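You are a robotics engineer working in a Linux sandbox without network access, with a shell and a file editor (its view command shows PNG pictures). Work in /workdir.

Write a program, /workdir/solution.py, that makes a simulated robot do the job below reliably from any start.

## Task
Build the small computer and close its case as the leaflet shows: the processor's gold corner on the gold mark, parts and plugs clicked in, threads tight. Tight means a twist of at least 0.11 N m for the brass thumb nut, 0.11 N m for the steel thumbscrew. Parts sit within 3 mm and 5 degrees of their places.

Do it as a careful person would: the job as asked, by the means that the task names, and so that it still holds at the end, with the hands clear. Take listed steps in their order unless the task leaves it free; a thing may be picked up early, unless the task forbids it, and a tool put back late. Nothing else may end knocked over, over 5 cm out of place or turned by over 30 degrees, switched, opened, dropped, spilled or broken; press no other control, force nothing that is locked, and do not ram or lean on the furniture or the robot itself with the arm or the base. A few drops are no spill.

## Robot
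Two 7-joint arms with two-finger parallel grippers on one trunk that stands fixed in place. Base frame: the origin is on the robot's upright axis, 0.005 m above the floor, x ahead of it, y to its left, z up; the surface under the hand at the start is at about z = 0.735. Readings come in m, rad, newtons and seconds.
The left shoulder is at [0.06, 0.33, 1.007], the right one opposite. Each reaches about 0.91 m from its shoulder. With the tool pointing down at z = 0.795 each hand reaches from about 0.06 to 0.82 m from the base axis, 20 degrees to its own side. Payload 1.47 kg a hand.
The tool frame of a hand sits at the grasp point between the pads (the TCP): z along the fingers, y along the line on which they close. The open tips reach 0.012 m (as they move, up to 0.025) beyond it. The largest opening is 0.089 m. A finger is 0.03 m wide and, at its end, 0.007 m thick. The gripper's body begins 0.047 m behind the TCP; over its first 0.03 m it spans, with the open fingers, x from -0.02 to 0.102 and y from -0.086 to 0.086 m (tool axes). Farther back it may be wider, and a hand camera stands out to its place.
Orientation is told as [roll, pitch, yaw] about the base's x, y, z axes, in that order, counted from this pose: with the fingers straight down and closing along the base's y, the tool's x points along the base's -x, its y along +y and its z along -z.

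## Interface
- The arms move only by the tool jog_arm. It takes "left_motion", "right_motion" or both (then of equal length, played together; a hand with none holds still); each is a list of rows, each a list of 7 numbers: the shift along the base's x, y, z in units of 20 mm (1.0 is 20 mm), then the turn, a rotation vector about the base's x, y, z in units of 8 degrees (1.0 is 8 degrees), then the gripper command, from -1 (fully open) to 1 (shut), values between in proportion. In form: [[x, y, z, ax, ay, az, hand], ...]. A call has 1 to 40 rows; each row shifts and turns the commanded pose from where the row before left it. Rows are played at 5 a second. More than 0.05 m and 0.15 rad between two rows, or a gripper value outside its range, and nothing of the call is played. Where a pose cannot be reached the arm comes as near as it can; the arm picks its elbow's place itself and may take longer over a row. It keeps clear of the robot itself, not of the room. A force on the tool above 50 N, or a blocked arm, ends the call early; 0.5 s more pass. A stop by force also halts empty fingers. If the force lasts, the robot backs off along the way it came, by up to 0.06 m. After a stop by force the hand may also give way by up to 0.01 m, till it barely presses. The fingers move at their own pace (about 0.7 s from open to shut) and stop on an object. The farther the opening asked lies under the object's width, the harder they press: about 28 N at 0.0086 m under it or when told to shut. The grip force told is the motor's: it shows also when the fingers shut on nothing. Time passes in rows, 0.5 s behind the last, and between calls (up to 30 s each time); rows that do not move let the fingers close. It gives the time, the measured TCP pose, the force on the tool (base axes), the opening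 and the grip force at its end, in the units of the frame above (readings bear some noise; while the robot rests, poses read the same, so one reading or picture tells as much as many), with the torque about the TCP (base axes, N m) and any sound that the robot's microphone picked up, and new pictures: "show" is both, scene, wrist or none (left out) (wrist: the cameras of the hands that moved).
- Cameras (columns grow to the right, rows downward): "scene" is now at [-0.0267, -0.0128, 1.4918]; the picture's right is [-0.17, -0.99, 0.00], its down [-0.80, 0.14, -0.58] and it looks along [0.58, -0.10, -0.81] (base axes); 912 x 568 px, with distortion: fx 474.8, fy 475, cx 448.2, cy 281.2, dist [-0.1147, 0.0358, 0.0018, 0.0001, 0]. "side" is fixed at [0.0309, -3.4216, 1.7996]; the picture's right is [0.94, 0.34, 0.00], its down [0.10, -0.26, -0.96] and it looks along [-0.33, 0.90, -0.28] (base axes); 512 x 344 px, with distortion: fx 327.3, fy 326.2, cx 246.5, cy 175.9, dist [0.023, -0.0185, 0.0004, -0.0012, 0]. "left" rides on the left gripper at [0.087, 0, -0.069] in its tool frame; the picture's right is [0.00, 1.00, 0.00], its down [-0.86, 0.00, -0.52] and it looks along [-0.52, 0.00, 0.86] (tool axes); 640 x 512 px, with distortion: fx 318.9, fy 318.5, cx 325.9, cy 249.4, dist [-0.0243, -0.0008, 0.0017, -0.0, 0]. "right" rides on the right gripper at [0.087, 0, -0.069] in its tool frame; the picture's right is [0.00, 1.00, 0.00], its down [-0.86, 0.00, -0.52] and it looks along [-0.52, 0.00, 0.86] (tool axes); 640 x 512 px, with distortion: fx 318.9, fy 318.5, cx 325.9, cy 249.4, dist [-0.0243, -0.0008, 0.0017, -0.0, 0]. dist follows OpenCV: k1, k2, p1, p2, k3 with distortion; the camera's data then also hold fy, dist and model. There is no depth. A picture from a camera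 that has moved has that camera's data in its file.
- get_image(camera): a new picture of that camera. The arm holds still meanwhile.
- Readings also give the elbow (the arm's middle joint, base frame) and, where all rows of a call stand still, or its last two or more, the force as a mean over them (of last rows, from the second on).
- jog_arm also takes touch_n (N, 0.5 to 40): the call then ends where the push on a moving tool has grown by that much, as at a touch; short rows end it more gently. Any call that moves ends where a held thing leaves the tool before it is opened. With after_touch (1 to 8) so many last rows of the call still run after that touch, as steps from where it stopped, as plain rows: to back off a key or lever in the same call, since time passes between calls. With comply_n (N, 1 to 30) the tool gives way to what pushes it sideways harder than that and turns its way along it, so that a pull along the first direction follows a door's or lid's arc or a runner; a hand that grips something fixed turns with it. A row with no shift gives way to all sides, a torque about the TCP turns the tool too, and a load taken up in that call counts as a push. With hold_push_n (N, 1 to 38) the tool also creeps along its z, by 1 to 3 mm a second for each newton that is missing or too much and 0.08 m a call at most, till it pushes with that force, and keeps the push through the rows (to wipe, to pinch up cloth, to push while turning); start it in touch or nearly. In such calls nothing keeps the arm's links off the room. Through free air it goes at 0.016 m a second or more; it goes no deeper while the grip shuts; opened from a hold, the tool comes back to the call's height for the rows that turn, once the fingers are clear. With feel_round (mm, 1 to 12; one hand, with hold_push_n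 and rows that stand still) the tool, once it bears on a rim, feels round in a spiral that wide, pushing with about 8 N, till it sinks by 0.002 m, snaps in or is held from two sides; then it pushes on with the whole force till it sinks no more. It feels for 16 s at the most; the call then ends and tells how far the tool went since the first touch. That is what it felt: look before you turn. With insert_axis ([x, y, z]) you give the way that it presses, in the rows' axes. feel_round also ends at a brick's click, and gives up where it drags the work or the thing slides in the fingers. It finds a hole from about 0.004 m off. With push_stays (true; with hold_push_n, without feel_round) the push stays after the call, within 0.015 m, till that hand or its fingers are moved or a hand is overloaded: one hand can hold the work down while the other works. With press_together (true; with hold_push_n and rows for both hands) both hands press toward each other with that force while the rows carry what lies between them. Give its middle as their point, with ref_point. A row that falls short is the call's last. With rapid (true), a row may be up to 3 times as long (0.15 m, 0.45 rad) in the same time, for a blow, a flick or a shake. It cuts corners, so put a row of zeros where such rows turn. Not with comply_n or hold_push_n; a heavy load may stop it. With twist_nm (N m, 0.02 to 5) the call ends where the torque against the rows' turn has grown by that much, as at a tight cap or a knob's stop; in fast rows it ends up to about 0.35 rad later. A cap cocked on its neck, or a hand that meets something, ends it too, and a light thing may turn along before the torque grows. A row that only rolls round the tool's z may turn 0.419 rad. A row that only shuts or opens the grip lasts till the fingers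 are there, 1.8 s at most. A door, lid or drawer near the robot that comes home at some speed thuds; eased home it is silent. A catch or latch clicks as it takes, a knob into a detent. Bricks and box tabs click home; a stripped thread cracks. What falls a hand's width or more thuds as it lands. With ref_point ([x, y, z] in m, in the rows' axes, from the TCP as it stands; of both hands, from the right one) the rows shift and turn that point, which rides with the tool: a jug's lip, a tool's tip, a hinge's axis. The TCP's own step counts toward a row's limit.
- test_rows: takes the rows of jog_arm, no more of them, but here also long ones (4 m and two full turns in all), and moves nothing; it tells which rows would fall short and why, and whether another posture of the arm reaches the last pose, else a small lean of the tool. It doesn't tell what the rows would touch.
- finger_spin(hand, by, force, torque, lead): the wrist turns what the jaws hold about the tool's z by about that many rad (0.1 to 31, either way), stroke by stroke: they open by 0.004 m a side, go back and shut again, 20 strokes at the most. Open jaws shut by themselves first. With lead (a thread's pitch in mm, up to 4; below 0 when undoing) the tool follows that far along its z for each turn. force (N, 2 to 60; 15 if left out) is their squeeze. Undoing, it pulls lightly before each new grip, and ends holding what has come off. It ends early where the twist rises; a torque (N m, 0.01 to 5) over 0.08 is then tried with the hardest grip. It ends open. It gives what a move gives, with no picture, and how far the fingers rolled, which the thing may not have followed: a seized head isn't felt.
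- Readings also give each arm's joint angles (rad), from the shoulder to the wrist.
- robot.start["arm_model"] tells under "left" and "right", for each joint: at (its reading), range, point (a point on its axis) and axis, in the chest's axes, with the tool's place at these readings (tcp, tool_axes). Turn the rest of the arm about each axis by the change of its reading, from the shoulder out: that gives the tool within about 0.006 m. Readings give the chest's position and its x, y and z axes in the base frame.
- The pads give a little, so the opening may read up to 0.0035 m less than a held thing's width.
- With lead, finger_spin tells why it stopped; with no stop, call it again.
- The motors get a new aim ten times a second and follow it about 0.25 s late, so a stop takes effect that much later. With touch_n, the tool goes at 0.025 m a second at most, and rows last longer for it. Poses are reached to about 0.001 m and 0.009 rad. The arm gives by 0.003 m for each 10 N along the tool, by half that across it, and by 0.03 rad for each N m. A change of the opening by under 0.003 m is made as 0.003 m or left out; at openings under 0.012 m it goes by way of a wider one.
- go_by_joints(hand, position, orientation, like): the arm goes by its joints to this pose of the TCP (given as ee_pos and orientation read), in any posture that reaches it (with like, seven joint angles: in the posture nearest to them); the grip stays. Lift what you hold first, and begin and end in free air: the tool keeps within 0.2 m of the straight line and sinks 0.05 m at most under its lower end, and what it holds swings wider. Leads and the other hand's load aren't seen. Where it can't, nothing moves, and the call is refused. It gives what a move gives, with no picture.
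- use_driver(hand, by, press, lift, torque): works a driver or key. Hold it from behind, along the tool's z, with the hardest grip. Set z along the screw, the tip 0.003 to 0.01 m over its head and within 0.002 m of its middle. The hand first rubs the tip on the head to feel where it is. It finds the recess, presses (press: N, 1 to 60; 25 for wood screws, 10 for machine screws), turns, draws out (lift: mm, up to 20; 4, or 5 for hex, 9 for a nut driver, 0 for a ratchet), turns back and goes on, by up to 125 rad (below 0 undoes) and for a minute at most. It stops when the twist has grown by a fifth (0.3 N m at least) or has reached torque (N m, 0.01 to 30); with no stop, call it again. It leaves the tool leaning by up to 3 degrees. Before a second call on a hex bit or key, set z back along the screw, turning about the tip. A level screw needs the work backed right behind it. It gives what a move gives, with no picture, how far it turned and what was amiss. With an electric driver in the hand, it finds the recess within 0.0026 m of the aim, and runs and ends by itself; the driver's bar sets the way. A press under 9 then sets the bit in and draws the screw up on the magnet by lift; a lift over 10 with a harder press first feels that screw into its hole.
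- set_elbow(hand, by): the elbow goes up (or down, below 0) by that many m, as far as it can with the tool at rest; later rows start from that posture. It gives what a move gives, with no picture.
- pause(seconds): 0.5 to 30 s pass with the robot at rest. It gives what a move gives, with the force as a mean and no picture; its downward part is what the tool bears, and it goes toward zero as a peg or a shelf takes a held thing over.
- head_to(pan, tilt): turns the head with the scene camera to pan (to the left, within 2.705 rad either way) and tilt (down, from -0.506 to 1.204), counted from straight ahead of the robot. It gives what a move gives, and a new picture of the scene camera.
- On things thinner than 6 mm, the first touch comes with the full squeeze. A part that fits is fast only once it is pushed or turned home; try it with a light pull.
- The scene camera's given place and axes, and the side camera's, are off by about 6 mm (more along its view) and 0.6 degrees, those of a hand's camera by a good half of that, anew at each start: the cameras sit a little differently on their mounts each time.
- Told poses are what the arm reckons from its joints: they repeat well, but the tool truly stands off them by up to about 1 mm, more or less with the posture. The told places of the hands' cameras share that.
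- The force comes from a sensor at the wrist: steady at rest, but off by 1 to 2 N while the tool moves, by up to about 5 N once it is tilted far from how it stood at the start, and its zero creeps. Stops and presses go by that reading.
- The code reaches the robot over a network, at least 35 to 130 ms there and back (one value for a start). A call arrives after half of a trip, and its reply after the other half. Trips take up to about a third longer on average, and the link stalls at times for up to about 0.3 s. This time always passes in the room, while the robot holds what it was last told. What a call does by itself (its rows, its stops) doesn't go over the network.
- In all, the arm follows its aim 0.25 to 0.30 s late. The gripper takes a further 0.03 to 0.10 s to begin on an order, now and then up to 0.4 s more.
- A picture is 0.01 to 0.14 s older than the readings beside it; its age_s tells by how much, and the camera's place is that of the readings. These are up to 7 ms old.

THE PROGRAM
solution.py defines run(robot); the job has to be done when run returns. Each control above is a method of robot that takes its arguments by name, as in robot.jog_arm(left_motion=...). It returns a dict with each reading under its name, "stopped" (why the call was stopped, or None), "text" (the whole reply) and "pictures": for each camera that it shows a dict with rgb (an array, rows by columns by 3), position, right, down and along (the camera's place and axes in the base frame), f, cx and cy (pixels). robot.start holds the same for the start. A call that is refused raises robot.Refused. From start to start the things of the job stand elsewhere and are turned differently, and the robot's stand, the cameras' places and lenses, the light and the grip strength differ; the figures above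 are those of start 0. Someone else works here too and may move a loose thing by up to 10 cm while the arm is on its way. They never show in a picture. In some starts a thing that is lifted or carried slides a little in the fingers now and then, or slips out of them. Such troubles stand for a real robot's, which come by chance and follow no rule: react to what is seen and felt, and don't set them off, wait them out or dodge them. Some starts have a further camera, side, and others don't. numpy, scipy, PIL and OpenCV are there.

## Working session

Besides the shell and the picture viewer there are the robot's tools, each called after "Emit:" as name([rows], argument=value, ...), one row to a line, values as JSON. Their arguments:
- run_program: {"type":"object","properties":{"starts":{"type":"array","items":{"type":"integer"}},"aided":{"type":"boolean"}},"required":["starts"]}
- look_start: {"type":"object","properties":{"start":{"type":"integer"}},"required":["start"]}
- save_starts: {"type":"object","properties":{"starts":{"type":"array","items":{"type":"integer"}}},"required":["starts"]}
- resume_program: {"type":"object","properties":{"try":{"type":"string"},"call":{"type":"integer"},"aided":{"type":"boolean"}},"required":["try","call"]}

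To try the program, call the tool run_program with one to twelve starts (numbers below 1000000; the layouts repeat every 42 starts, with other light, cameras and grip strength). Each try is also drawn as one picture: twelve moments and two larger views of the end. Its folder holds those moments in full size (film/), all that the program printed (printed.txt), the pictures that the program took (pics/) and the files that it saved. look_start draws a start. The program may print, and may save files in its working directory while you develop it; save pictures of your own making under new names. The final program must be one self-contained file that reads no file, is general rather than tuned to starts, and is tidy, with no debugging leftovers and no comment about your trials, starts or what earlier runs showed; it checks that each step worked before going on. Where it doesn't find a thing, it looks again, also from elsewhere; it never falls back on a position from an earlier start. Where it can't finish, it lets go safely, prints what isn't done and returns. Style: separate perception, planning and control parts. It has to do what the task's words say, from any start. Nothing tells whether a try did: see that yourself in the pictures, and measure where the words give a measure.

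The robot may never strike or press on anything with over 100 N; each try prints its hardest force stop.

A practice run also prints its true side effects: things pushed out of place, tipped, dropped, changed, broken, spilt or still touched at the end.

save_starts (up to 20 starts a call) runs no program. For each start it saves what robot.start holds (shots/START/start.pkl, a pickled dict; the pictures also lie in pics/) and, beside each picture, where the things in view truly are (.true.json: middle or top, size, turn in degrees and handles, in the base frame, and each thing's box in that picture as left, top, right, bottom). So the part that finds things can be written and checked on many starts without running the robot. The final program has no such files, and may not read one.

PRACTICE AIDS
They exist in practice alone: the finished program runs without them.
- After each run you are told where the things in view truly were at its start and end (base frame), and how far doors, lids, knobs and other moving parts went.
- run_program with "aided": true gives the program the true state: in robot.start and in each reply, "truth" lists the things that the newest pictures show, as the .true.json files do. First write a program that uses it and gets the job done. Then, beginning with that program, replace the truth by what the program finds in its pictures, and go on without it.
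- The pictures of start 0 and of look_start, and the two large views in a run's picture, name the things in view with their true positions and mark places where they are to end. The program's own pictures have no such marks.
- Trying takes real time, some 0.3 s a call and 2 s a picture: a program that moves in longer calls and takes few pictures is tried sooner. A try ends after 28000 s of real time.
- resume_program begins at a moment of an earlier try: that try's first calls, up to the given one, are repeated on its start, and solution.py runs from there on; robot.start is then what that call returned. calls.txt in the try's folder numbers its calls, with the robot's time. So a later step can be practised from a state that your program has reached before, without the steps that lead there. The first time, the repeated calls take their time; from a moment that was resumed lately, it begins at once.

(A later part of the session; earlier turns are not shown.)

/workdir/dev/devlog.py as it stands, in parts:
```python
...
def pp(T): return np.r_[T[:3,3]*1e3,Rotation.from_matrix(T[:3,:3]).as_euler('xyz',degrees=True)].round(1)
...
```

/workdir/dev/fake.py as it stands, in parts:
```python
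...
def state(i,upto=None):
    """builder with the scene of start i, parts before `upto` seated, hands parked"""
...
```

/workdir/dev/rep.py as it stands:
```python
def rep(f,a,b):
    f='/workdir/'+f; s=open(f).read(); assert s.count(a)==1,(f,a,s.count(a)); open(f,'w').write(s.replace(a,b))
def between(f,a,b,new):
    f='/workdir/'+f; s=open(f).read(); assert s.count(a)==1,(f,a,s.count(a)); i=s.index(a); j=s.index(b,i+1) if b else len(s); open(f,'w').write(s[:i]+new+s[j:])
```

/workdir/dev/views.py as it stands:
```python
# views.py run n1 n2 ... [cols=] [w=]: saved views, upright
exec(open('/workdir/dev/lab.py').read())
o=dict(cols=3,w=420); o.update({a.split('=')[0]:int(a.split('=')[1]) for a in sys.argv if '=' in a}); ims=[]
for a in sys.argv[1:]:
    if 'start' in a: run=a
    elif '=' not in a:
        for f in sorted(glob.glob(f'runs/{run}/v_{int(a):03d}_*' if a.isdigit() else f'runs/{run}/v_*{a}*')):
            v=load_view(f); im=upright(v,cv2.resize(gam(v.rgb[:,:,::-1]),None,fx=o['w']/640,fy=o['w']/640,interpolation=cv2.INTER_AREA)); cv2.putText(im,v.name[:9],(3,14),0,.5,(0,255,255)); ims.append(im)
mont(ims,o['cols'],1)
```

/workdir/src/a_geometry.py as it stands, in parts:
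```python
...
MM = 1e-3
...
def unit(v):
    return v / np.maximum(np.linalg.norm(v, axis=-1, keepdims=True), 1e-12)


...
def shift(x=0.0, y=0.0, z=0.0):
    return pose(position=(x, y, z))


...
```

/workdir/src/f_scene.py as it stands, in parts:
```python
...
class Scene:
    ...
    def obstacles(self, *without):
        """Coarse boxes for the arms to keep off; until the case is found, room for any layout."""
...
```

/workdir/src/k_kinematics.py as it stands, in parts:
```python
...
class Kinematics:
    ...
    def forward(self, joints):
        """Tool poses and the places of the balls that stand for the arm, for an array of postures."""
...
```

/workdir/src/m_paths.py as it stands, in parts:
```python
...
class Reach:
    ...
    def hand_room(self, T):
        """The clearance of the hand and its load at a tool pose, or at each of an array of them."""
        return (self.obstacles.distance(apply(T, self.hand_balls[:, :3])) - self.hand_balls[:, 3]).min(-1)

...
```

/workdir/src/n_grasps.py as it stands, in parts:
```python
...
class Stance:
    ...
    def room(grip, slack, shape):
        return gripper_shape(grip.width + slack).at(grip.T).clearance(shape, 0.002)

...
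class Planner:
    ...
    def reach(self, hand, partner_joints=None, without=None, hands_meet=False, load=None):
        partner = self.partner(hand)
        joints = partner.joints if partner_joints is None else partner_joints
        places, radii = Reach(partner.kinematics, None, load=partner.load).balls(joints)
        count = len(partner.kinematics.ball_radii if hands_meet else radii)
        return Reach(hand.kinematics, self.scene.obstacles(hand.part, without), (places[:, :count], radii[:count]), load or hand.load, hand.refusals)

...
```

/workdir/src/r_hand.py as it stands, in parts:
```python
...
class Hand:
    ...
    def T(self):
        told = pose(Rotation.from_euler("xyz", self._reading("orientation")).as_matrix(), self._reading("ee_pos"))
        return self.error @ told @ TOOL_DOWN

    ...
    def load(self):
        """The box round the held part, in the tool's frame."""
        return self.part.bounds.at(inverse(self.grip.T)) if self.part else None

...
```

```bash
cd /workdir && sed -n 376,412p runs/038_start155/log.txt | cut -c1-330; cat src/m_paths.py; ls runs/038_start156 | grep "^t_" | head -4
```

```text
  File "solution.py", line 2993, in install
    self.take_stock(part)
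    ~~~~~~~~~~~~~~~^^^^^^
  File "solution.py", line 2975, in take_stock
    self.search(part)
    ~~~~~~~~~~~^^^^^^
  File "solution.py", line 2545, in search
    raise Failed(f"the {part.name} was not found")
<run_path>.Failed: the processor was not found

PART cooler cpu 84
  pick left 1 cost 0.11 width 58.0 open 75.9 [525.7 713.  781.2 180.    0.   11.5]
      #358 t=627.6 R go_  p [ 399.5 -429.8 1129.4] err [-0.5  0.2 -0.6] F [ 0.4  0.6 -0.5] w 0.0   q [-0.21 -0.39 -0.06  1.96 -0.02  1.58 -0.26]
      #359 t=629.2 L go_  p [ 400.4  200.1 1087.5] err [ 0.2 -0.3 -0.5] F [ 0.2 -0.5 -0.5] w 0.0   q [ 0.42 -0.69  0.03  2.42 -0.17  1.05  0.5 ]
      #361 t=631.4 L go_  p [ 534.9  347.8 1088.7] err [-0.3 -1.1  0.7] F [ 0.1 -0.6 -0.7] w 0.0   q [ 0.07 -0.32 -0.1   2.16 -0.02  0.9  -0.02]
      #363 t=632.8 L go_  p [ 534.8  502.  1088.3] err [-0.4  0.1  0.3] F [-0.1 -0.4 -0.8] w 0.0   q [-0.28 -0.2  -0.12  2.04  0.17  0.94 -0.47]
      #365 t=634.4 L go_  p [ 399.1  649.5 1088.3] err [-1.1 -0.9  0.3] F [ 0.1 -0.6 -0.8] w 0.0   q [-0.87 -0.26 -0.02  2.06  0.34  1.1  -1.01]
    anchor 0.59 1606 [-0.1   0.07  1.33 -0.03  0.16 -0.08] 0.62 1332 [ 0.27  0.37 -0.05 -0.    0.17 -0.07] 0.65 868 [ 0.06 -0.12 -0.72 -0.12  0.05 -0.04] 0.58 289 [ 0.05 -0.03 -0.52  0.04 -0.03 -0.02]
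      #367 t=637.0 L jog  p [ 399.9  650.6 1088.2] err [-0.3  0.2  0.2] F [ 0.1 -0.3 -0.6] w 76.0  
      #368 t=638.6 L go_  p [494.2 709.5 926.7] err [-31.5  -3.5  90.5] F [-0.5 -0.1  1.4] w 76.0 stopped (left hand): the force on the tool passed its limit at 96 N (the readings are from after the stop) {'UNLIKE': [-0.05, -0.24, -0.01, 0.11, 0.11, 0.07, -0.16]} q [-0.77  0.34  0.03  1.73  0.08  1.   -0.63]
FAILED <run_path>.Blocked: the left arm was stopped on its way
  pick left 0 cost 1.11 width 58.0 open 75.9 [ 525.7  713.   781.2  180.     0.  -168.5]
      #369 t=642.3 L go_  p [ 483.5  595.7 1102.5] err [-0.5 -0.5  0.4] F [ 0.  -0.7 -0.1] w 76.0   q [-0.52  0.05 -0.06  1.6   0.04  1.45  1.17]
      #370 t=644.8 L go_  p [526.  713.3 835.7] err [ 0.3  0.3 -0.5] F [ 0.2 -0.4 -0.5] w 76.0   q [-0.63  0.59 -0.07  1.62  0.05  0.94  2.63]
    follow cooler near 0.57 far 0.57 c 0.57 n 353 moved [ 0.22 -0.16 -0.67  0.03  0.01 -0.29]
    orient cooler [132.07  76.11] [132.07  76.11]
      #372 t=646.4 L jog {'touch_n': 8} p [525.3 713.  815.7] err [-0.6  0.2  0.2] F [ 0.3 -0.2 -0.3] w 76.0  
      #373 t=649.0 L jog {'touch_n': 6} p [525.6 712.3 780.4] err [-0.3 -0.5 -0.1] F [ 0.3 -0.2 -0.4] w 76.0  
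      #374 t=650.4 L jog  p [525.6 712.3 780.5] err [-0.3 -0.5 -0. ] F [ 0.3 -0.3 -0.5] w 0.0  
      #375 t=651.4 L jog  p [525.7 712.4 783.5] err [-0.2 -0.4 -0. ] F [ 0.4 -0.5 -0.4] w 0.0  
      #376 t=652.8 L jog  p [525.7 712.4 783.5] err [-0.2 -0.4 -0. ] F [ 0.4 -0.4 -0.4] w 75.6  
      #377 t=654.0 L jog {'touch_n': 6} p [525.6 712.8 778.2] err [-0.3  0.  -0.3] F [ 0.3 -0.4 -0.6] w 75.6  
      #378 t=655.4 L jog  p [525.6 712.8 778.2] err [-0.3  0.  -0.3] F [ 0.1 -0.3 -0.6] w 0.0  
      #379 t=656.4 L jog  p [525.7 712.6 781.5] err [-0.2 -0.2 -0. ] F [ 0.1 -0.6 -0.6] w 0.0  
      #380 t=657.8 L jog  p [525.7 712.7 781.5] err [-0.2 -0.1 -0. ] F [ 0.  -0.4 -0.5] w 75.6  
      #381 t=660.8 L jog {'touch_n': 7} p [525.6 712.6 836.7] err [-0.3 -0.2  0.2] F [ 0.2 -0.5 -0.4] w 75.6  
FAILED <run_path>.Failed: the fingers missed it
HAND_BALLS = np.array([(0, side * y, z, r) for side in (-1, 1)
                       for y, z, r in ((0.015, 0.005, 0.025), (0.04, -0.005, 0.025), (0.06, -0.055, 0.03))]
                      + [(0, 0, -0.09, 0.055), (0.094, 0, -0.082, 0.025)])
SHOULDER_BALLS = (0, 0.11), (0.14, 0.06)  # depth under the shoulder and radius
FOLLOW_LIMIT = 1.0  # rad that a joint may turn while the tool goes straight from one pose to the next
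BACKHAND_COST = 1.3  # of working with the wrist bent backward: the way there and back is a wide, high swing
LOADED_SWAY = 0.07  # rad that a loaded tool may stray from the shortest turn before the robot picks its own way


class Reach:
    """Postures and joint paths of one arm that keep off the obstacles and off the other arm's balls."""

    def __init__(self, kinematics, obstacles, other_balls=None, load=None, refusals=()):
        self.kinematics, self.obstacles, self.other_balls = kinematics, obstacles, other_balls
        self.refusals = np.reshape(refusals, (-1, 7))
        self.loaded = load is not None
        self.most_sway = LOADED_SWAY if self.loaded else np.pi
        self.hand_balls = HAND_BALLS
        if self.loaded:
            self.hand_balls = np.vstack([HAND_BALLS, np.c_[load.corners(), np.full(8, 0.005)]])

    def balls(self, joints):
        """Places (postures by balls) and radii of the balls of the arm, then of the hand and its load."""
        tools, places = self.kinematics.forward(joints)
        return (np.concatenate([places, apply(tools, self.hand_balls[:, :3])], 1),
                np.r_[self.kinematics.ball_radii, self.hand_balls[:, 3]])

    def room(self, joints, with_hand=True):
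        """The clearance of each ball in each posture; without the hand, that counts against the robot itself only."""
        places, radii = self.balls(joints)
        arm, room = len(self.kinematics.ball_radii), np.ones(places.shape[:2])
        count = len(radii) if with_hand else arm
        room[:, 2:count] = self.obstacles.distance(places[:, 2:count])  # the shoulder's two balls stay where they are
        for depth, radius in SHOULDER_BALLS:
            apart = np.linalg.norm(places[:, arm:] - self.kinematics.shoulder + depth * Z, axis=2) - radius
            room[:, arm:] = np.minimum(room[:, arm:], apart)
        if self.other_balls is not None:
            others, other_radii = self.other_balls
            apart = cdist(places.reshape(-1, 3), others.reshape(-1, 3)) - np.tile(other_radii, len(others))
            room = np.minimum(room, apart.min(1).reshape(room.shape))
        return room - radii

    def hand_room(self, T):
        """The clearance of the hand and its load at a tool pose, or at each of an array of them."""
        return (self.obstacles.distance(apply(T, self.hand_balls[:, :3])) - self.hand_balls[:, 3]).min(-1)

    def above(self, T):
        """The tool pose, raised until the hand and its load are clear of the obstacles."""
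        poses = np.array([shift(z=height) @ T for height in np.arange(0, 0.25, 0.01)])
        room = self.hand_room(poses)
        return poses[np.argmax(room > min(0.02, room.max() - 0.003))]

    def strain(self, joints):
        """How awkward each posture is."""
        swivel = self.kinematics.swivel(self.kinematics.forward(joints)[1])
        return (0.5 * swivel ** 2 + 0.06 * joints[:, 2] ** 2 + 0.04 * joints[:, 4] ** 2
                + 32 * np.maximum(0, 0.25 - self.kinematics.margin(joints)) ** 2
                + 3 * np.maximum(0, 0.8 - joints[:, 3]) + 2 * np.maximum(0, 0.35 - np.abs(joints[:, 5])))

    def posture(self, poses, near=None, pull=0.05, backhand=BACKHAND_COST):
        """The best posture at the first pose from which the tool can go straight through the others, and its cost."""
        costs, later = 0, None
        for T in reversed(poses):
            joints = self.kinematics.postures(T)
            if not len(joints):
                return None, np.inf
            own = self.strain(joints)
            keep = np.argsort(own)[:70]
            joints, room = joints[keep], self.room(joints[keep], with_hand=False).min(1)
            own = np.where(room > 0.005, own[keep] / len(poses) + 1500 * np.maximum(0, 0.045 - room) ** 2, np.inf)
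            if later is not None:
                change = np.abs(joints[:, None] - later).max(2)
                own += (costs + np.where(change < FOLLOW_LIMIT, change ** 2, np.inf)).min(1)
            costs, later = own, joints
        costs = costs + backhand * (later[:, 5] < 0)
        if near is not None:
            costs += pull * np.abs(later - near).max(1) + (0.3 + 2 * self.loaded) * (later[:, 5] * near[5] < 0)
        return later[costs.argmin()], costs.min()

    def passable(self, start, end):
        """Whether the straight way between two postures is free, and keeps off those that the robot has refused."""
        way = np.linspace(start, end, 4 + int(np.abs(end - start).max() / 0.08))
        room, apart = self.room(way), cdist(way, self.refusals)
        return np.all(room > np.minimum(0.025, room[[0, -1]].min(0) - 0.004)) and np.all(apart >= np.minimum(0.5, apart[0]))

    def legs(self, start, end):
        """The straight way between two postures, cut into legs that are as direct as the robot demands."""
        tools, middle = self.kinematics.forward(np.linspace(start, end, 15))[0], (start + end) / 2
        tips = tools[:, :3, 3]
        if (tips[:, 2].min() > tips[[0, -1], 2].min() - 0.04
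                and gap(tools[7], halfway(tools[0], tools[-1]))[1] <= self.most_sway
                and np.linalg.norm(tips - np.linspace(tips[0], tips[-1], 15), axis=1).max() < 0.17):
            return [end]
        return self.legs(start, middle) + self.legs(middle, end)

    def stopovers(self, start, end):
        """Postures near the way between two others, with the tool raised or drawn in."""
        for arm_share, roll_share in ((0, 0), (1, 1), (0.5, 0.5), (0, 1), (1, 0), (0.5, 0), (0.5, 1)):
            joints = start + (end - start) * np.r_[[arm_share] * 6, roll_share]
            T = self.kinematics.forward(joints)[0][0]
            inward = unit((0.4, self.kinematics.shoulder[1] * 0.7, T[2, 3]) - T[:3, 3])
            for offset in (*np.outer((0, 0.04, 0.08, 0.16), Z), -0.1 * T[:3, 2], 0.04 * Z + 0.14 * inward, 0.22 * Z + 0.12 * inward):
                options = self.kinematics.postures(shift(*offset) @ T)
                if len(options):
                    options = options[np.argsort(np.sum((options - joints) ** 2, 1))[:30]]
                    yield options[np.minimum(self.room(options).min(1), 0.04).argmax()]

    def scattered(self, start, end):
        """Easy, free postures scattered round the way between two others, most densely at its ends."""
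        chance = np.random.default_rng(0)
        shares, spreads = chance.uniform(-0.5, 1.5, (2000, 1)).clip(0, 1), chance.uniform(0.1, 0.45, (2000, 1))
        joints = start + (end - start) * shares + spreads * chance.normal(size=(2000, 7))
        easy = self.strain(joints) < 0.4 + self.strain(np.array([start, end])).max()
        return joints[easy & (self.kinematics.margin(joints) > 0.08) & (self.room(joints).min(1) > 0.045)][:150]

    def route_among(self, nodes):
        """The quickest free way from the first of some postures to the second, or None. A load is kept low."""
        heights = self.kinematics.forward(nodes)[0][:, 2, 3]
        times = 0.9 + cdist(nodes, nodes) + 300 * self.loaded * np.maximum(heights - heights[:2].max(), 0) ** 2
        for _ in range(8 * len(nodes)):
            length, before = dijkstra(times, indices=0, return_predecessors=True)
            if not np.isfinite(length[1]):
                break
            path = [1]
            while path[0]:
                path.insert(0, before[path[0]])
            blocked = next((leg for leg in zip(path, path[1:]) if not self.passable(*nodes[list(leg)])), None)
            if blocked is None:
                return [joints for leg in zip(path, path[1:]) for joints in self.legs(*nodes[list(leg)])]
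            times[blocked] = np.inf
        return None

    def route(self, start, end, trail, roundabout=True):
        """Postures to pass through on the way from one to another, if any. The trail by which the arm came may lead out again."""
        if self.passable(start, end):
            return self.legs(start, end)
        nodes = np.array([start, end, *(joints for joints in trail if self.room(joints).min() > 0.005),
                          *(joints for joints in self.stopovers(start, end) if self.room(joints).min() > 0.015)])
        route = self.route_among(nodes)
        if roundabout and not route:
            route = self.route_among(np.vstack([nodes, self.scattered(start, end)]))
        return route


def tool_to_see(target, direction, distance, toward):
    """The tool pose that puts the camera at a distance from the target, on the `toward` side of the fingers."""
    sight = facing(-direction, toward, target + direction * distance)
    return sight @ turn(Z * np.pi / 2) @ turn(X * -8 * DEG) @ inverse(CAMERA_ON_TOOL)
t_039_case-fan.pkl
t_082_case-fan.pkl
t_165_rear-disk.pkl
t_194_rear-disk.pkl
```

```bash
cd /workdir && sed -n 413,440p runs/038_start155/log.txt | grep -v "anchor\|swept" | cut -c1-220; awk '/PART cooler/{f=1} f' runs/036_start155/log.txt | head -22 | cut -c1-200; OMP_NUM_THREADS=1 python3 dev/views.py 038_start155 364 366 371 384 386 388 390 391 392 cols=3 w=640
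```

```text
      #382 t=662.2 L jog  p [525.5 712.6 836.5] err [-0.4 -0.2 -0. ] F [ 0.  -0.4 -0.7] w 0.0  
      #383 t=666.9 L go_  p [460.  544.7 989.9] err [0.2 0.  0. ] F [ 0.1 -0.4 -0.7] w 0.0   q [-0.56 -0.18  0.02  2.22  0.15  0.95 -0.73]
      #384 t=667.9 L go_  p [ 433.3  634.1 1032.1] err [-0.4  0.   0.5] F [ 0.  -0.6 -0.7] w 0.0   q [-0.63 -0.2  -0.15  2.17  0.32  0.9  -0.94]
      #386 t=670.3 L go_  p [ 570.7  672.2 1031.9] err [ 0.1 -0.1  0.3] F [ 0.3 -0.7 -1. ] w 0.0   q [-0.43  0.19 -0.14  1.76 -0.13  0.81  0.38]
  spots [([566, 742], 0.44), ([265, 304], 0.09), ([409, 587], 0.07), ([640, 328], 0.04), ([372, 420], 0.03), ([231, 690], 0.03)]
search cooler (0.58 s0.65 c0.59 p0.00 n370 [567. 743. 756.])
search cooler (0.18 s0.34 c0.24 p0.00 n301 [567. 743. 756.]) (0.16 s0.22 c0.42 p0.00 n163 [395. 576. 756.])
    settle cooler 0.65 0.69 [-0.01 -0.   -0.04  0.    0.    0.03] [-0.18 -0.51 -1.7  -0.43  0.12 -0.05]
    orient cooler [182.32  79.96] [182.32  79.96]
  pick left 7 cost 4.93 width 58.0 open 75.9 [566.7 742.5 781.1 180.    0.  -80.4]
      #388 t=675.3 L go_  p [ 420.5  214.8 1087.9] err [-0.3 -0.4 -0.1] F [ 0.1 -0.8 -1. ] w 0.0   q [ 0.34 -0.65  0.04  2.4  -0.14  1.02  0.43]
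      #390 t=676.6 L go_  p [ 556.2  364.3 1088.5] err [0.4 0.6 0.5] F [-0.2 -0.8 -0.6] w 0.0   q [ 0.07 -0.24 -0.14  2.08  0.    0.9  -0.07]
      #392 t=678.8 L go_  p [ 556.1  515.9 1087.9] err [ 0.3 -0.8 -0.1] F [ 0.1 -0.5 -1. ] w 0.0   q [-0.02 -0.12 -0.37  1.96  0.14  0.93 -0.46]
      #394 t=680.2 L go_  p [ 420.7  664.5 1088.5] err [-0.1 -0.7  0.5] F [-0.2 -0.6 -1. ] w 0.0   q [-0.6  -0.18 -0.25  1.98  0.3   1.08 -0.96]
      #396 t=682.9 L jog  p [ 420.4  665.4 1088.4] err [-0.4  0.2  0.4] F [ 0.1 -0.5 -0.7] w 75.6  
      #397 t=684.2 L go_  p [ 475.6  581.5 1026.2] err [ 0.6 -0.2  0. ] F [ 0.4 -1.  -0.6] w 75.6   q [-0.45 -0.09 -0.12  2.01  0.06  1.08 -1.3 ]
      #398 t=686.0 L go_  p [567.1 742.8 835.4] err [ 0.3  0.3 -0.7] F [ 0.2 -0.9 -0.6] w 75.6   q [-0.71  0.77  0.04  1.31 -0.03  1.07 -2.07]
    follow cooler near 0.58 far 0.58 c 0.67 n 371 moved [-0.22 -0.12 -0.35 -0.04  0.04  0.  ]
    orient cooler [134.99  95.72] [317.3  175.68]
      #400 t=687.6 L jog {'touch_n': 8} p [565.9 742.2 815. ] err [-0.7 -0.2 -0.8] F [ 0.3 -0.6 -0.5] w 75.6  
      #401 t=690.2 L jog {'touch_n': 6} p [566.3 742.3 780.2] err [-0.2 -0.1 -0.6] F [ 0.2 -0.3 -0.5] w 75.6  
      #402 t=691.8 L jog  p [566.6 742.4 781. ] err [ 0.1 -0.   0.2] F [ 0.  -0.5 -0.7] w 58.1  
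      #403 t=693.8 L jog {'touch_n': 14} p [566.6 742.1 810.4] err [ 0.1 -0.3 -0.4] F [ 0.1 -0.5 -2.6] w 58.1  
      #404 t=695.0 L jog  p [566.5 742.3 877. ] err [-0.  -0.1 -0.9] F [ 0.5 -0.2 -2.1] w 58.1  
DROP cooler [566.5 742.3 877.  180.    0.  -80.5]
PART cooler cpu 60
  pick left 1 cost 0.11 width 58.0 open 75.9 [525.7 713.  781.2 180.    0.   11.5]
      #91 t=199.4 R jog  p [506.6 187.9 845.3] err [ 0.8 -0.6  0.3] F [ 0.1  0.5 -0.3] w 49.8  
      #92 t=202.7 R go_  p [ 399.7 -430.  1130.1] err [-0.3 -0.   0.1] F [ 0.1  0.5 -0.6] w 49.8   q [-0.33 -0.39  0.04  1.96  0.01  1.58 -0.3 ]
      #93 t=204.2 L go_  p [ 400.1  200.6 1088.3] err [-0.1  0.2  0.3] F [-0.4 -0.2  0. ] w 0.0   q [ 0.42 -0.69  0.03  2.42 -0.18  1.05  0.51]
      #95 t=205.8 L go_  p [ 535.4  349.2 1088.2] err [0.2 0.3 0.2] F [-0.5 -0.3  0.3] w 0.0   q [ 0.07 -0.32 -0.11  2.15 -0.02  0.9  -0.02]
      #97 t=207.2 L go_  p [ 535.   502.2 1087.7] err [-0.2  0.2 -0.3] F [-0.3 -0.3 -0.4] w 0.0   q [-0.28 -0.2  -0.11  2.03  0.16  0.94 -0.47]
      #99 t=208.6 L go_  p [ 400.1  650.8 1088.3] err [-0.1  0.3  0.3] F [-0.6 -0.7 -0.2] w 0.0   q [-0.81 -0.26 -0.08  2.06  0.33  1.09 -1.  ]
    anchor 0.59 1604 [-0.42 -0.19  1.25 -0.09  0.17 -0.08] 0.61 1333 [ 0.31  0.2   0.11 -0.03  0.12 -0.08] 0.65 869 [ 0.16 -0.   -0.67 -0.12  0.09 -0.08] 0.60 285 [ 0.06  0.04 -0.62  0.02 -0.02 -0.02]
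      #101 t=210.4 L jog  p [ 400.4  650.6 1087.8] err [ 0.2  0.1 -0.2] F [-0.4 -0.5 -0.2] w 75.6  
      #102 t=212.2 L go_  p [526.2 713.  836.5] err [0.5 0.  0.3] F [0.1 0.4 0. ] w 75.6   q [-0.71  0.58  0.03  1.61 -0.01  0.95 -0.48]
    follow cooler near 0.63 far 0.63 c 0.57 n 353 moved [-0.44 -0.57 -0.59  0.01 -0.02 -0.12]
    orient cooler [160.47  96.68] [373.99 228.8 ]
      #104 t=213.8 L jog {'touch_n': 8} p [525.3 712.7 815.7] err [0.1 0.3 0.1] F [-0.1 -0.1  0. ] w 75.6  
      #105 t=216.4 L jog {'touch_n': 6} p [525.5 712.6 780.6] err [ 0.3  0.2 -0. ] F [-0.1 -0.2 -0.1] w 75.6  
      #106 t=218.1 L jog  p [525.4 712.2 780.4] err [ 0.2 -0.2 -0.2] F [-0.7 -0.6  0.5] w 58.1  
      #107 t=220.1 L jog {'touch_n': 14} p [525.7 712.4 810.5] err [ 0.5  0.  -0.1] F [-0.3 -0.2 -1.9] w 58.1  
  seat cost 0.04 open 75.9 [ 505.1  188.8  807.7 -180.     0.1    6.8]
      #108 t=221.8 L go_  p [590.3 431.2 942. ] err [ 0.5 -0.9  0.5] F [-0.2 -0.5 -1.8] w 58.1   q [-0.26  0.26  0.07  1.79 -0.02  1.1  -0.47]
      #109 t=223.7 L go_  p [374.9 240.4 897.9] err [-0.3 -0.6 -0. ] F [-0.3 -0.2 -2. ] w 58.1   q [ 0.26 -0.39  0.02  2.64  0.01  0.9   0.38]
      #110 t=225.9 L go_  p [504.7 189.8 858.4] err [-0.4  1.   0.5] F [ 0.   0.  -1.8] w 58.1   q [ 0.26  0.14  0.04  2.21 -0.01  0.8   0.43]
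      #111 t=228.7 L jog {'touch_n': 8} p [505.2 188.7 828.4] err [ 0.1 -0.1  0.5] F [-0.2 -0.3 -1.9] w 58.1  
```

View /tmp/m.png

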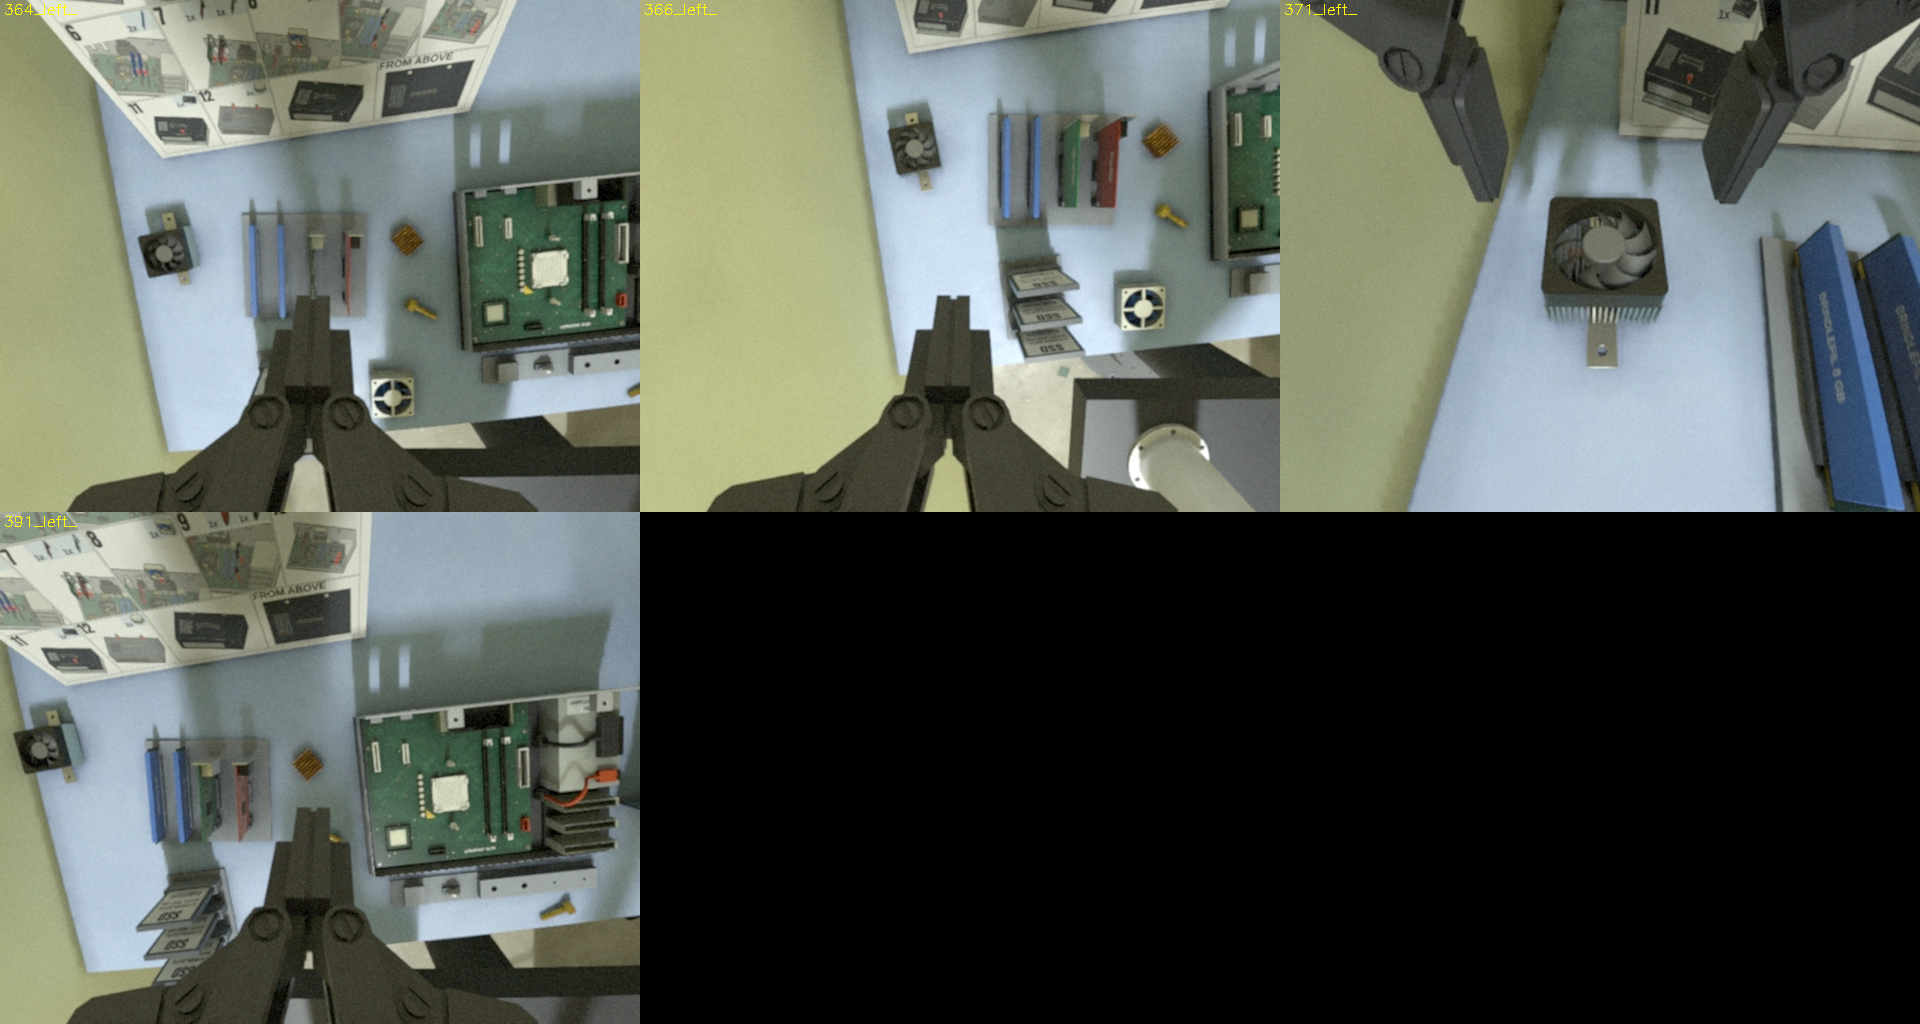

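```bash
cd /workdir && cat src/k_kinematics.py | sed -n 1,60p; grep -n "WALLS\|BENCH =\|BENCH_BY_CASE =\|LEAFLET" src/c1_shapes.py src/f_scene.py | cut -c1-250; sed -n 1,72p src/f_scene.py; cat > /tmp/t155.py <<'E'
exec(open('/workdir/dev/lab.py').read()); exec(open('/workdir/dev/fake.py').read())
log=lambda *a:None
B,S,P,p=state(155,'cooler'); h=B.hands[0]
q0=np.array([-0.87,-0.26,-0.02,2.06,0.34,1.1,-1.01]); qs=np.array([-0.77,0.34,0.03,1.73,0.08,1.,-0.63]); q1=qs-np.array([-0.05,-0.24,-0.01,0.11,0.11,0.07,-0.16])
R=P.reach(h); print('bench',pp(S.bench.T),'leaflet',pp(S.leaflet.T))
for s in np.linspace(0,1,11):
    q=q0+(q1-q0)*s; r=R.room(q)[0]; print('%.1f'%s,pp(h.kinematics.forward(q)[0][0]),(r[2:]*1e3).round())
print(pp(h.kinematics.forward(qs)[0][0]),(R.room(qs)[0][2:]*1e3).round())
E
OMP_NUM_THREADS=1 python3 /tmp/t155.py; sed -n 366,370p runs/038_start155/calls.txt
```

```text
# ======================================================================================
# Planning: postures, paths, grasps and viewpoints
# ======================================================================================

TIGHTEST_FOLD = 2.85  # of the elbow: beyond it the wrist meets the arm's own foot
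JOINT_STIFFNESS = np.array((1200, 1200, 800, 800, 800, 640, 640))
TOOL_GIVE = np.diag((0.17 * MM, 0.17 * MM, 0.3 * MM, 0.028, 0.028, 0.028))


class Kinematics:
    """Closed-form kinematics of one arm, built from the model that the robot tells."""

    def __init__(self, model, chest):
        self.at = np.array(model["at"])
        self.low, self.high = np.array(model["range"]).T
        self.high[3] = TIGHTEST_FOLD
        self.points = apply(chest, model["point"])
        self.axes = unit(np.array(model["axis"]) @ chest[:3, :3].T)
        tool_axes = Rotation.from_matrix(np.array(model["tool_axes"]).T).as_matrix()
        self.tool = chest @ pose(tool_axes, model["tcp"])
        shoulder, upper, elbow, wrist, flange = self.points[[0, 2, 3, 4, 6]]
        hinge, ahead, across = self.axes[3], self.axes[4] * np.sign(self.axes[4] @ (wrist - elbow)), self.axes[5]
        balls = [(0, shoulder + 0.07 * self.axes[1], 0.08), (1, shoulder - 0.07 * self.axes[1], 0.065),
                 (2, elbow, 0.06), (4, wrist, 0.055),
                 (2, (shoulder + upper) / 2, 0.065), (3, elbow + 0.095 * hinge, 0.06),
                 (3, wrist - 0.27 * ahead + 0.07 * hinge, 0.055), (4, wrist + 0.035 * across, 0.055),
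                 (4, wrist - 0.085 * ahead + 0.035 * across, 0.05), (5, wrist - 0.02 * across, 0.055),
                 (5, flange - self.axes[6] * ((flange - wrist) @ self.axes[6]), 0.055), (5, flange, 0.05)]
        balls += [(3, wrist - back * ahead, 0.055) for back in (0.12, 0.18, 0.25)]
        self.ball_links, self.ball_places, self.ball_radii = (np.array(column) for column in zip(*balls))
        self.shoulder = shoulder

    def forward(self, joints):
        """Tool poses and the places of the balls that stand for the arm, for an array of postures."""
        angles = np.atleast_2d(joints) - self.at
        T, places = np.eye(4), np.zeros((len(angles), len(self.ball_links), 3))
        for link, (axis, point, angle) in enumerate(zip(self.axes, self.points, angles.T)):
            step = np.tile(np.eye(4), (len(angles), 1, 1))
            step[:, :3, :3] = axis_rotations(axis, angle)
            step[:, :3, 3] = point - step[:, :3, :3] @ point
            T = T @ step
            places[:, self.ball_links == link] = apply(T, self.ball_places[self.ball_links == link])
        return T @ self.tool, places

    def give(self, joints):
        """How far the tool is shifted and turned by each newton that pushes on it."""
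        T, *nudged = self.forward(joints + 1e-4 * np.eye(8, 7, -1))[0]
        J = np.array([step_between(T, other) for other in nudged]).T / 1e-4
        return (J / JOINT_STIFFNESS @ J.T + TOOL_GIVE)[:, :3]

    @staticmethod
    def _two_turns(first, second, v, w, branch):
        """Angles a, b with rot(first, a) rot(second, b) v = w for square axes (NaN if none)."""
        along_first, along_second = w @ first, v @ second
        with np.errstate(invalid="ignore"):
            across = branch * np.sqrt(np.sum(v * v, -1) - along_first ** 2 - along_second ** 2 + 1e-9)
        middle = np.outer(along_first, first) + np.outer(along_second, second) \
            + np.outer(across, np.cross(first, second))
        return angle_about(first, middle, w), angle_about(second, v, middle)

src/c1_shapes.py:97:BENCH = Shape.of(box((0, 710), (-1247, 0), (-30, 0), BENCH_BLUE))
src/c1_shapes.py:98:WALLS = Shape.of(box(4000, (22, 500), (-700, 1500), WHITE), box((720, 1200), 4000, (-700, 1500), WHITE))
src/c1_shapes.py:100:LEAFLET = Shape.of(moved(turn(Y * 30 * DEG), box((0, 2), 420, (0, 297), WHITE)),
src/f_scene.py:2:BENCH_BY_CASE = shift_mm(-242, 645)
src/f_scene.py:11:            ("case", CASE), ("bench", BENCH), ("leaflet", LEAFLET), ("tray", TRAY)))
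src/f_scene.py:63:            walls = [WALLS[:1].at(flat_pose(x, 0.5, 0.7, yaw * DEG)) for x, yaw in ((0.1, 16), (0.65, -16))]
src/f_scene.py:66:        boxes = [TRUNK, WALLS.at(self.bench.T), CASE_BULK.at(self.case.T)]
src/f_scene.py:74:        shape = Shape.join([self.scenery(part, self.bench), Shape.join([BENCH, WALLS]).at(self.bench.T @ shift_mm(z=-1))])
BENCH_HEIGHT = 0.738
BENCH_BY_CASE = shift_mm(-242, 645)
LEAST_MERIT, SURE_MERIT = 0.25, 0.42


class Scene:
    """Where the things are, as far as the pictures have shown."""

    def __init__(self, parts):
        self.case, self.bench, self.leaflet, self.tray = (Thing(*named) for named in (
            ("case", CASE), ("bench", BENCH), ("leaflet", LEAFLET), ("tray", TRAY)))
        self.card_rack, self.disk_rack = Thing("card holder", CARD_RACK), Thing("disk holder", DISK_RACK)
        self.parts, self.hood = parts, next(part for part in parts if part.shape is HOOD)
        self.things = [self.case, self.bench, self.leaflet, self.tray, self.card_rack, self.disk_rack, *parts]

    @property
    def level(self):
        return self.case.T[2, 3]

    def located(self, *without):
        return [thing for thing in self.things if thing.T is not None and thing not in without]

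    def scenery(self, *without):
        return Shape.join([FLOOR] + [thing.placed for thing in self.located(*without)])

    def held_by(self, thing):
        return [part for part in self.parts if part.home and part.home[0] == thing.name]

    def holder_of(self, part):
        return next((thing for thing in self.things if part in self.held_by(thing)), None)

    def loose_parts(self):
        return [part for part in self.parts if part.T is not None and not part.home and part is not self.hood]

    def is_behind_case(self, part):
        x, y, _ = apply(inverse(self.case.T) @ part.T, part.middle)
        return x > 0.118 and abs(y) < 0.2

    def nearest_place(self, part):
        """Of the poses in the case that seat a part, the one nearest to how it stands."""
        return min((part.seat @ twin for twin in part.twins), key=lambda place: gap(self.case.T @ place, part.T)[1])

    def is_in_place(self, part, distance=0.002, angle=3 * DEG):
        return np.all(np.less(gap(self.case.T @ self.nearest_place(part), part.T), (distance + part.size / 100, angle)))

    def is_on_thread(self, part):
        return part.threaded and self.is_in_place(part, 0.008, 0.4)

    def laden(self, thing):
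        """The shape of a thing with the parts that it holds, and the scenery round them."""
        held = self.held_by(thing)
        return Shape.join([thing.shape, *(part.shape.at(part.home[1]) for part in held)]), self.scenery(thing, *held)

    def move(self, thing, T):
        """Gives a thing a new pose, or none; the parts that it holds go with it."""
        thing.T = T
        for part in self.held_by(thing):
            part.T = None if T is None else T @ part.home[1]

    def obstacles(self, *without):
        """Coarse boxes for the arms to keep off; until the case is found, room for any layout."""
        if self.case.T is None:
            walls = [WALLS[:1].at(flat_pose(x, 0.5, 0.7, yaw * DEG)) for x, yaw in ((0.1, 16), (0.65, -16))]
            unknown = Shape.of(box((150, 2000), 3000, (0, 900), GREY), box((720, 2000), 3000, (0, 1010), GREY))
            return Shape.join([TRUNK, *walls, unknown])
        boxes = [TRUNK, WALLS.at(self.bench.T), CASE_BULK.at(self.case.T)]
        if self.hood.T is None or self.disk_rack.T is None:
            boxes.append(BENCH.at(self.bench.T @ shift(z=0.16)))
        return Shape.join(boxes + [thing.bulk.at(thing.T) for thing in self.located(self.case, *without)
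                                   if thing.T[2, 3] < self.level + 0.06 or thing is self.hood])

    def finger_obstacles(self, part, graze):
bench [197.4 747.9 736.    0.    0.    6.8] leaflet [685.5 516.7 735.7   0.    0.    8.7]
0.0 [ 398.4  650.1 1090.5 -179.7  -23.1   -0.2] [181. 137. 164. 237. 269. 115. 177. 149.  77.  86. 218. 259. 284. 103.  78.  51. 133. 157. 170.  84. 125.]
0.1 [ 411.8  662.5 1072.   179.6  -20.5    1.6] [203. 125. 175. 257. 251. 103. 164. 138.  67.  76. 204. 243. 289.  92.  67.  40. 122. 147. 160.  74. 112.]
0.2 [ 425.6  673.7 1051.9  179.   -17.9    3.2] [225. 115. 185. 272. 234.  92. 151. 128.  58.  67. 191. 229. 274.  83.  57.  31. 113. 137. 150.  64. 100.]
0.3 [ 439.4  683.8 1030.3  178.7  -15.4    4.5] [247. 106. 196. 255. 218.  82. 139. 120.  51.  59. 179. 216. 259.  74.  49.  22. 104. 129. 142.  56.  90.]
0.4 [ 453.3  692.7 1007.1  178.6  -13.     5.8] [268.  98. 207. 239. 202.  73. 128. 112.  45.  53. 169. 204. 245.  67.  42.  16.  97. 122. 135.  49.  81.]
0.5 [467.  700.1 982.5 178.6 -10.6   6.9] [290.  92. 217. 224. 188.  66. 119. 106.  40.  48. 159. 193. 232.  61.  36.  10.  91. 116. 130.  44.  74.]
0.6 [480.4 706.2 956.4 178.8  -8.4   8. ] [286.  87. 228. 210. 175.  60. 110. 102.  37.  44. 151. 183. 220.  57.  32.   6.  87. 112. 126.  40.  68.]
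0.7 [493.4 710.8 928.9 179.1  -6.3   8.9] [274.  83. 238. 197. 163.  55. 104.  99.  36.  42. 144. 174. 210.  54.  29.   3.  84. 109. 123.  38.  64.]
0.8 [505.7 713.8 900.  179.4  -4.3   9.8] [264.  81. 247. 186. 153.  52.  98.  97.  36.  41. 138. 167. 201.  52.  27.   2.  82. 105. 122.  37.  62.]
0.9 [517.2 715.2 869.9 179.9  -2.4  10.6] [254.  80. 257. 175. 144.  51.  94.  96.  37.  42. 134. 161. 193.  52.  27.   3.  64.  75. 122.  37.  61.]
1.0 [ 527.8  714.9  838.7 -179.6   -0.6   11.4] [246.  81. 266. 166. 136.  51.  92.  98.  41.  45. 131. 157. 186.  33.  29.   5.  33.  43.  91.  40.  62.]
[496.  710.7 929.7 178.6  -5.9   8.8] [272.  81. 239. 195. 161.  53. 102.  97.  34.  41. 142. 172. 208.  54.  29.   3.  84. 109. 123.  37.  64.]
366 634.5 s get_image
367 637.0 s jog_arm
368 638.6 s go_by_joints
369 642.3 s go_by_joints
370 644.8 s go_by_joints
```

```bash
cd /workdir && python3 - <<'E'
exec(open('/workdir/dev/rep.py').read())
rep('src/m_paths.py','''        """The tool pose, raised until the hand and its load are clear of the obstacles."""
        poses = np.array([shift(z=height) @ T for height in np.arange(0, 0.25, 0.01)])
        room = self.hand_room(poses)
''','''        """The tool pose, raised until the hand and its load are clear of the obstacles. Beside a wall it is also drawn inward."""
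        inward = unit((0.4, 0, T[2, 3] + MM) - T[:3, 3])
        for drawn in (0, 0.015, 0.03, 0.045):
            poses = np.array([shift(*drawn * inward + height * Z) @ T for height in np.arange(0, 0.25, 0.01)])
            room = self.hand_room(poses)
            if room.max() > 0.02:
                break
''')
E
python3 -c "
import pickle;d=pickle.load(open('/workdir/runs/038_start156/t_194_rear-disk.pkl','rb'));print(d['views'])"; grep -n "^DISK" -A4 src/c1_shapes.py; OMP_NUM_THREADS=1 python3 dev/views.py 038_start156 $(python3 -c "
import pickle;d=pickle.load(open('/workdir/runs/038_start156/t_194_rear-disk.pkl','rb'));print(*d['views'][-6:])") cols=3 w=640; ls dev
```

```text
[182, 184, 186, 188, 190, 192, 194]
103:DISK_RACK = Shape.of(box(116, 90, (0, 4), GREY), *(well(span(x, 8), span(0, 71.2), (4, 29.4), 2.7, GREY) for x in (-40, 0, 40)))
104-PROCESSOR = Shape.of(box(40, 40, (0, 1.9), CARD_GREEN), box(37, 37, (1.9, 4.8), (185, 182, 185)))
105-COOLER = Shape.of(box(58, 57, (3, 25.5), ZINC), box(58, 58, (25.5, 39.8), BLACK),
106-                  box(36, 36, (0, 3), ORANGE, sharp=False), box(106, 16, (1.5, 3.2), STEEL),
107-                  spot(44, 0, 3.2, 5), spot(-44, 0, 3.2, 5), spot(0, 0, 39.8, 22, DARK))
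--
114:DISK = Shape.of(box(7, 70, (0, 100), DARK), box(7.1, 60, (19.8, 95.5), (175, 172, 165), hard=False))
115-POWER_PLUG = Shape.of(box(50, 9.2, (0, 7.2), BLACK), box(52, 10.6, (7.2, 29.3), DARK), rod(0, 0, (29.3, 37), 6.8, DARK))
116-DATA_PLUG = Shape.of(box(14, 4.9, (0, 7.2), BLACK), box(15.7, 7.6, (7.2, 29.3), RED), rod(0, 0, (29.3, 34.5), 6, RED))
C0.pkl
ba.py
base0.py
carries.py
carries2.py
case2.py
clicks.py
collect1.py
collect2.py
devlog.py
dry.sh
ev.py
exp.py
exp_ref.py
fake.py
felt.py
fits.py
full.py
keep.sh
l.sh
lab.py
lint.py
m_case.txt
m_case2.txt
map.py
meas.py
q.sh
ref.pkl
refan.py
regress.py
rep.py
show.sh
slips.py
strokes.py
sum.py
sum_survey.py
t_case.py
t_clicks.py
t_cool.py
t_dry.py
t_fan.py
t_far.py
t_far2.py
t_far3.py
t_grips.py
t_h1.py
t_h2.py
t_held.py
t_lean.py
t_orient.py
t_pl4.py
t_pl5.py
t_plugs.py
t_plugs2.py
t_plugs3.py
t_plugs4.py
t_plugs5.py
t_proc.py
t_refused.py
t_room.py
t_round.py
t_seat.py
t_spots.py
t_survey.py
t_take.py
t_upper.py
t_where.py
t_wide.py
tools.py
tune.py
tune_parts.out
tune_parts.py
views.py
withdraws.py
wrap.py
x_lead.py
x_stiff.py
```

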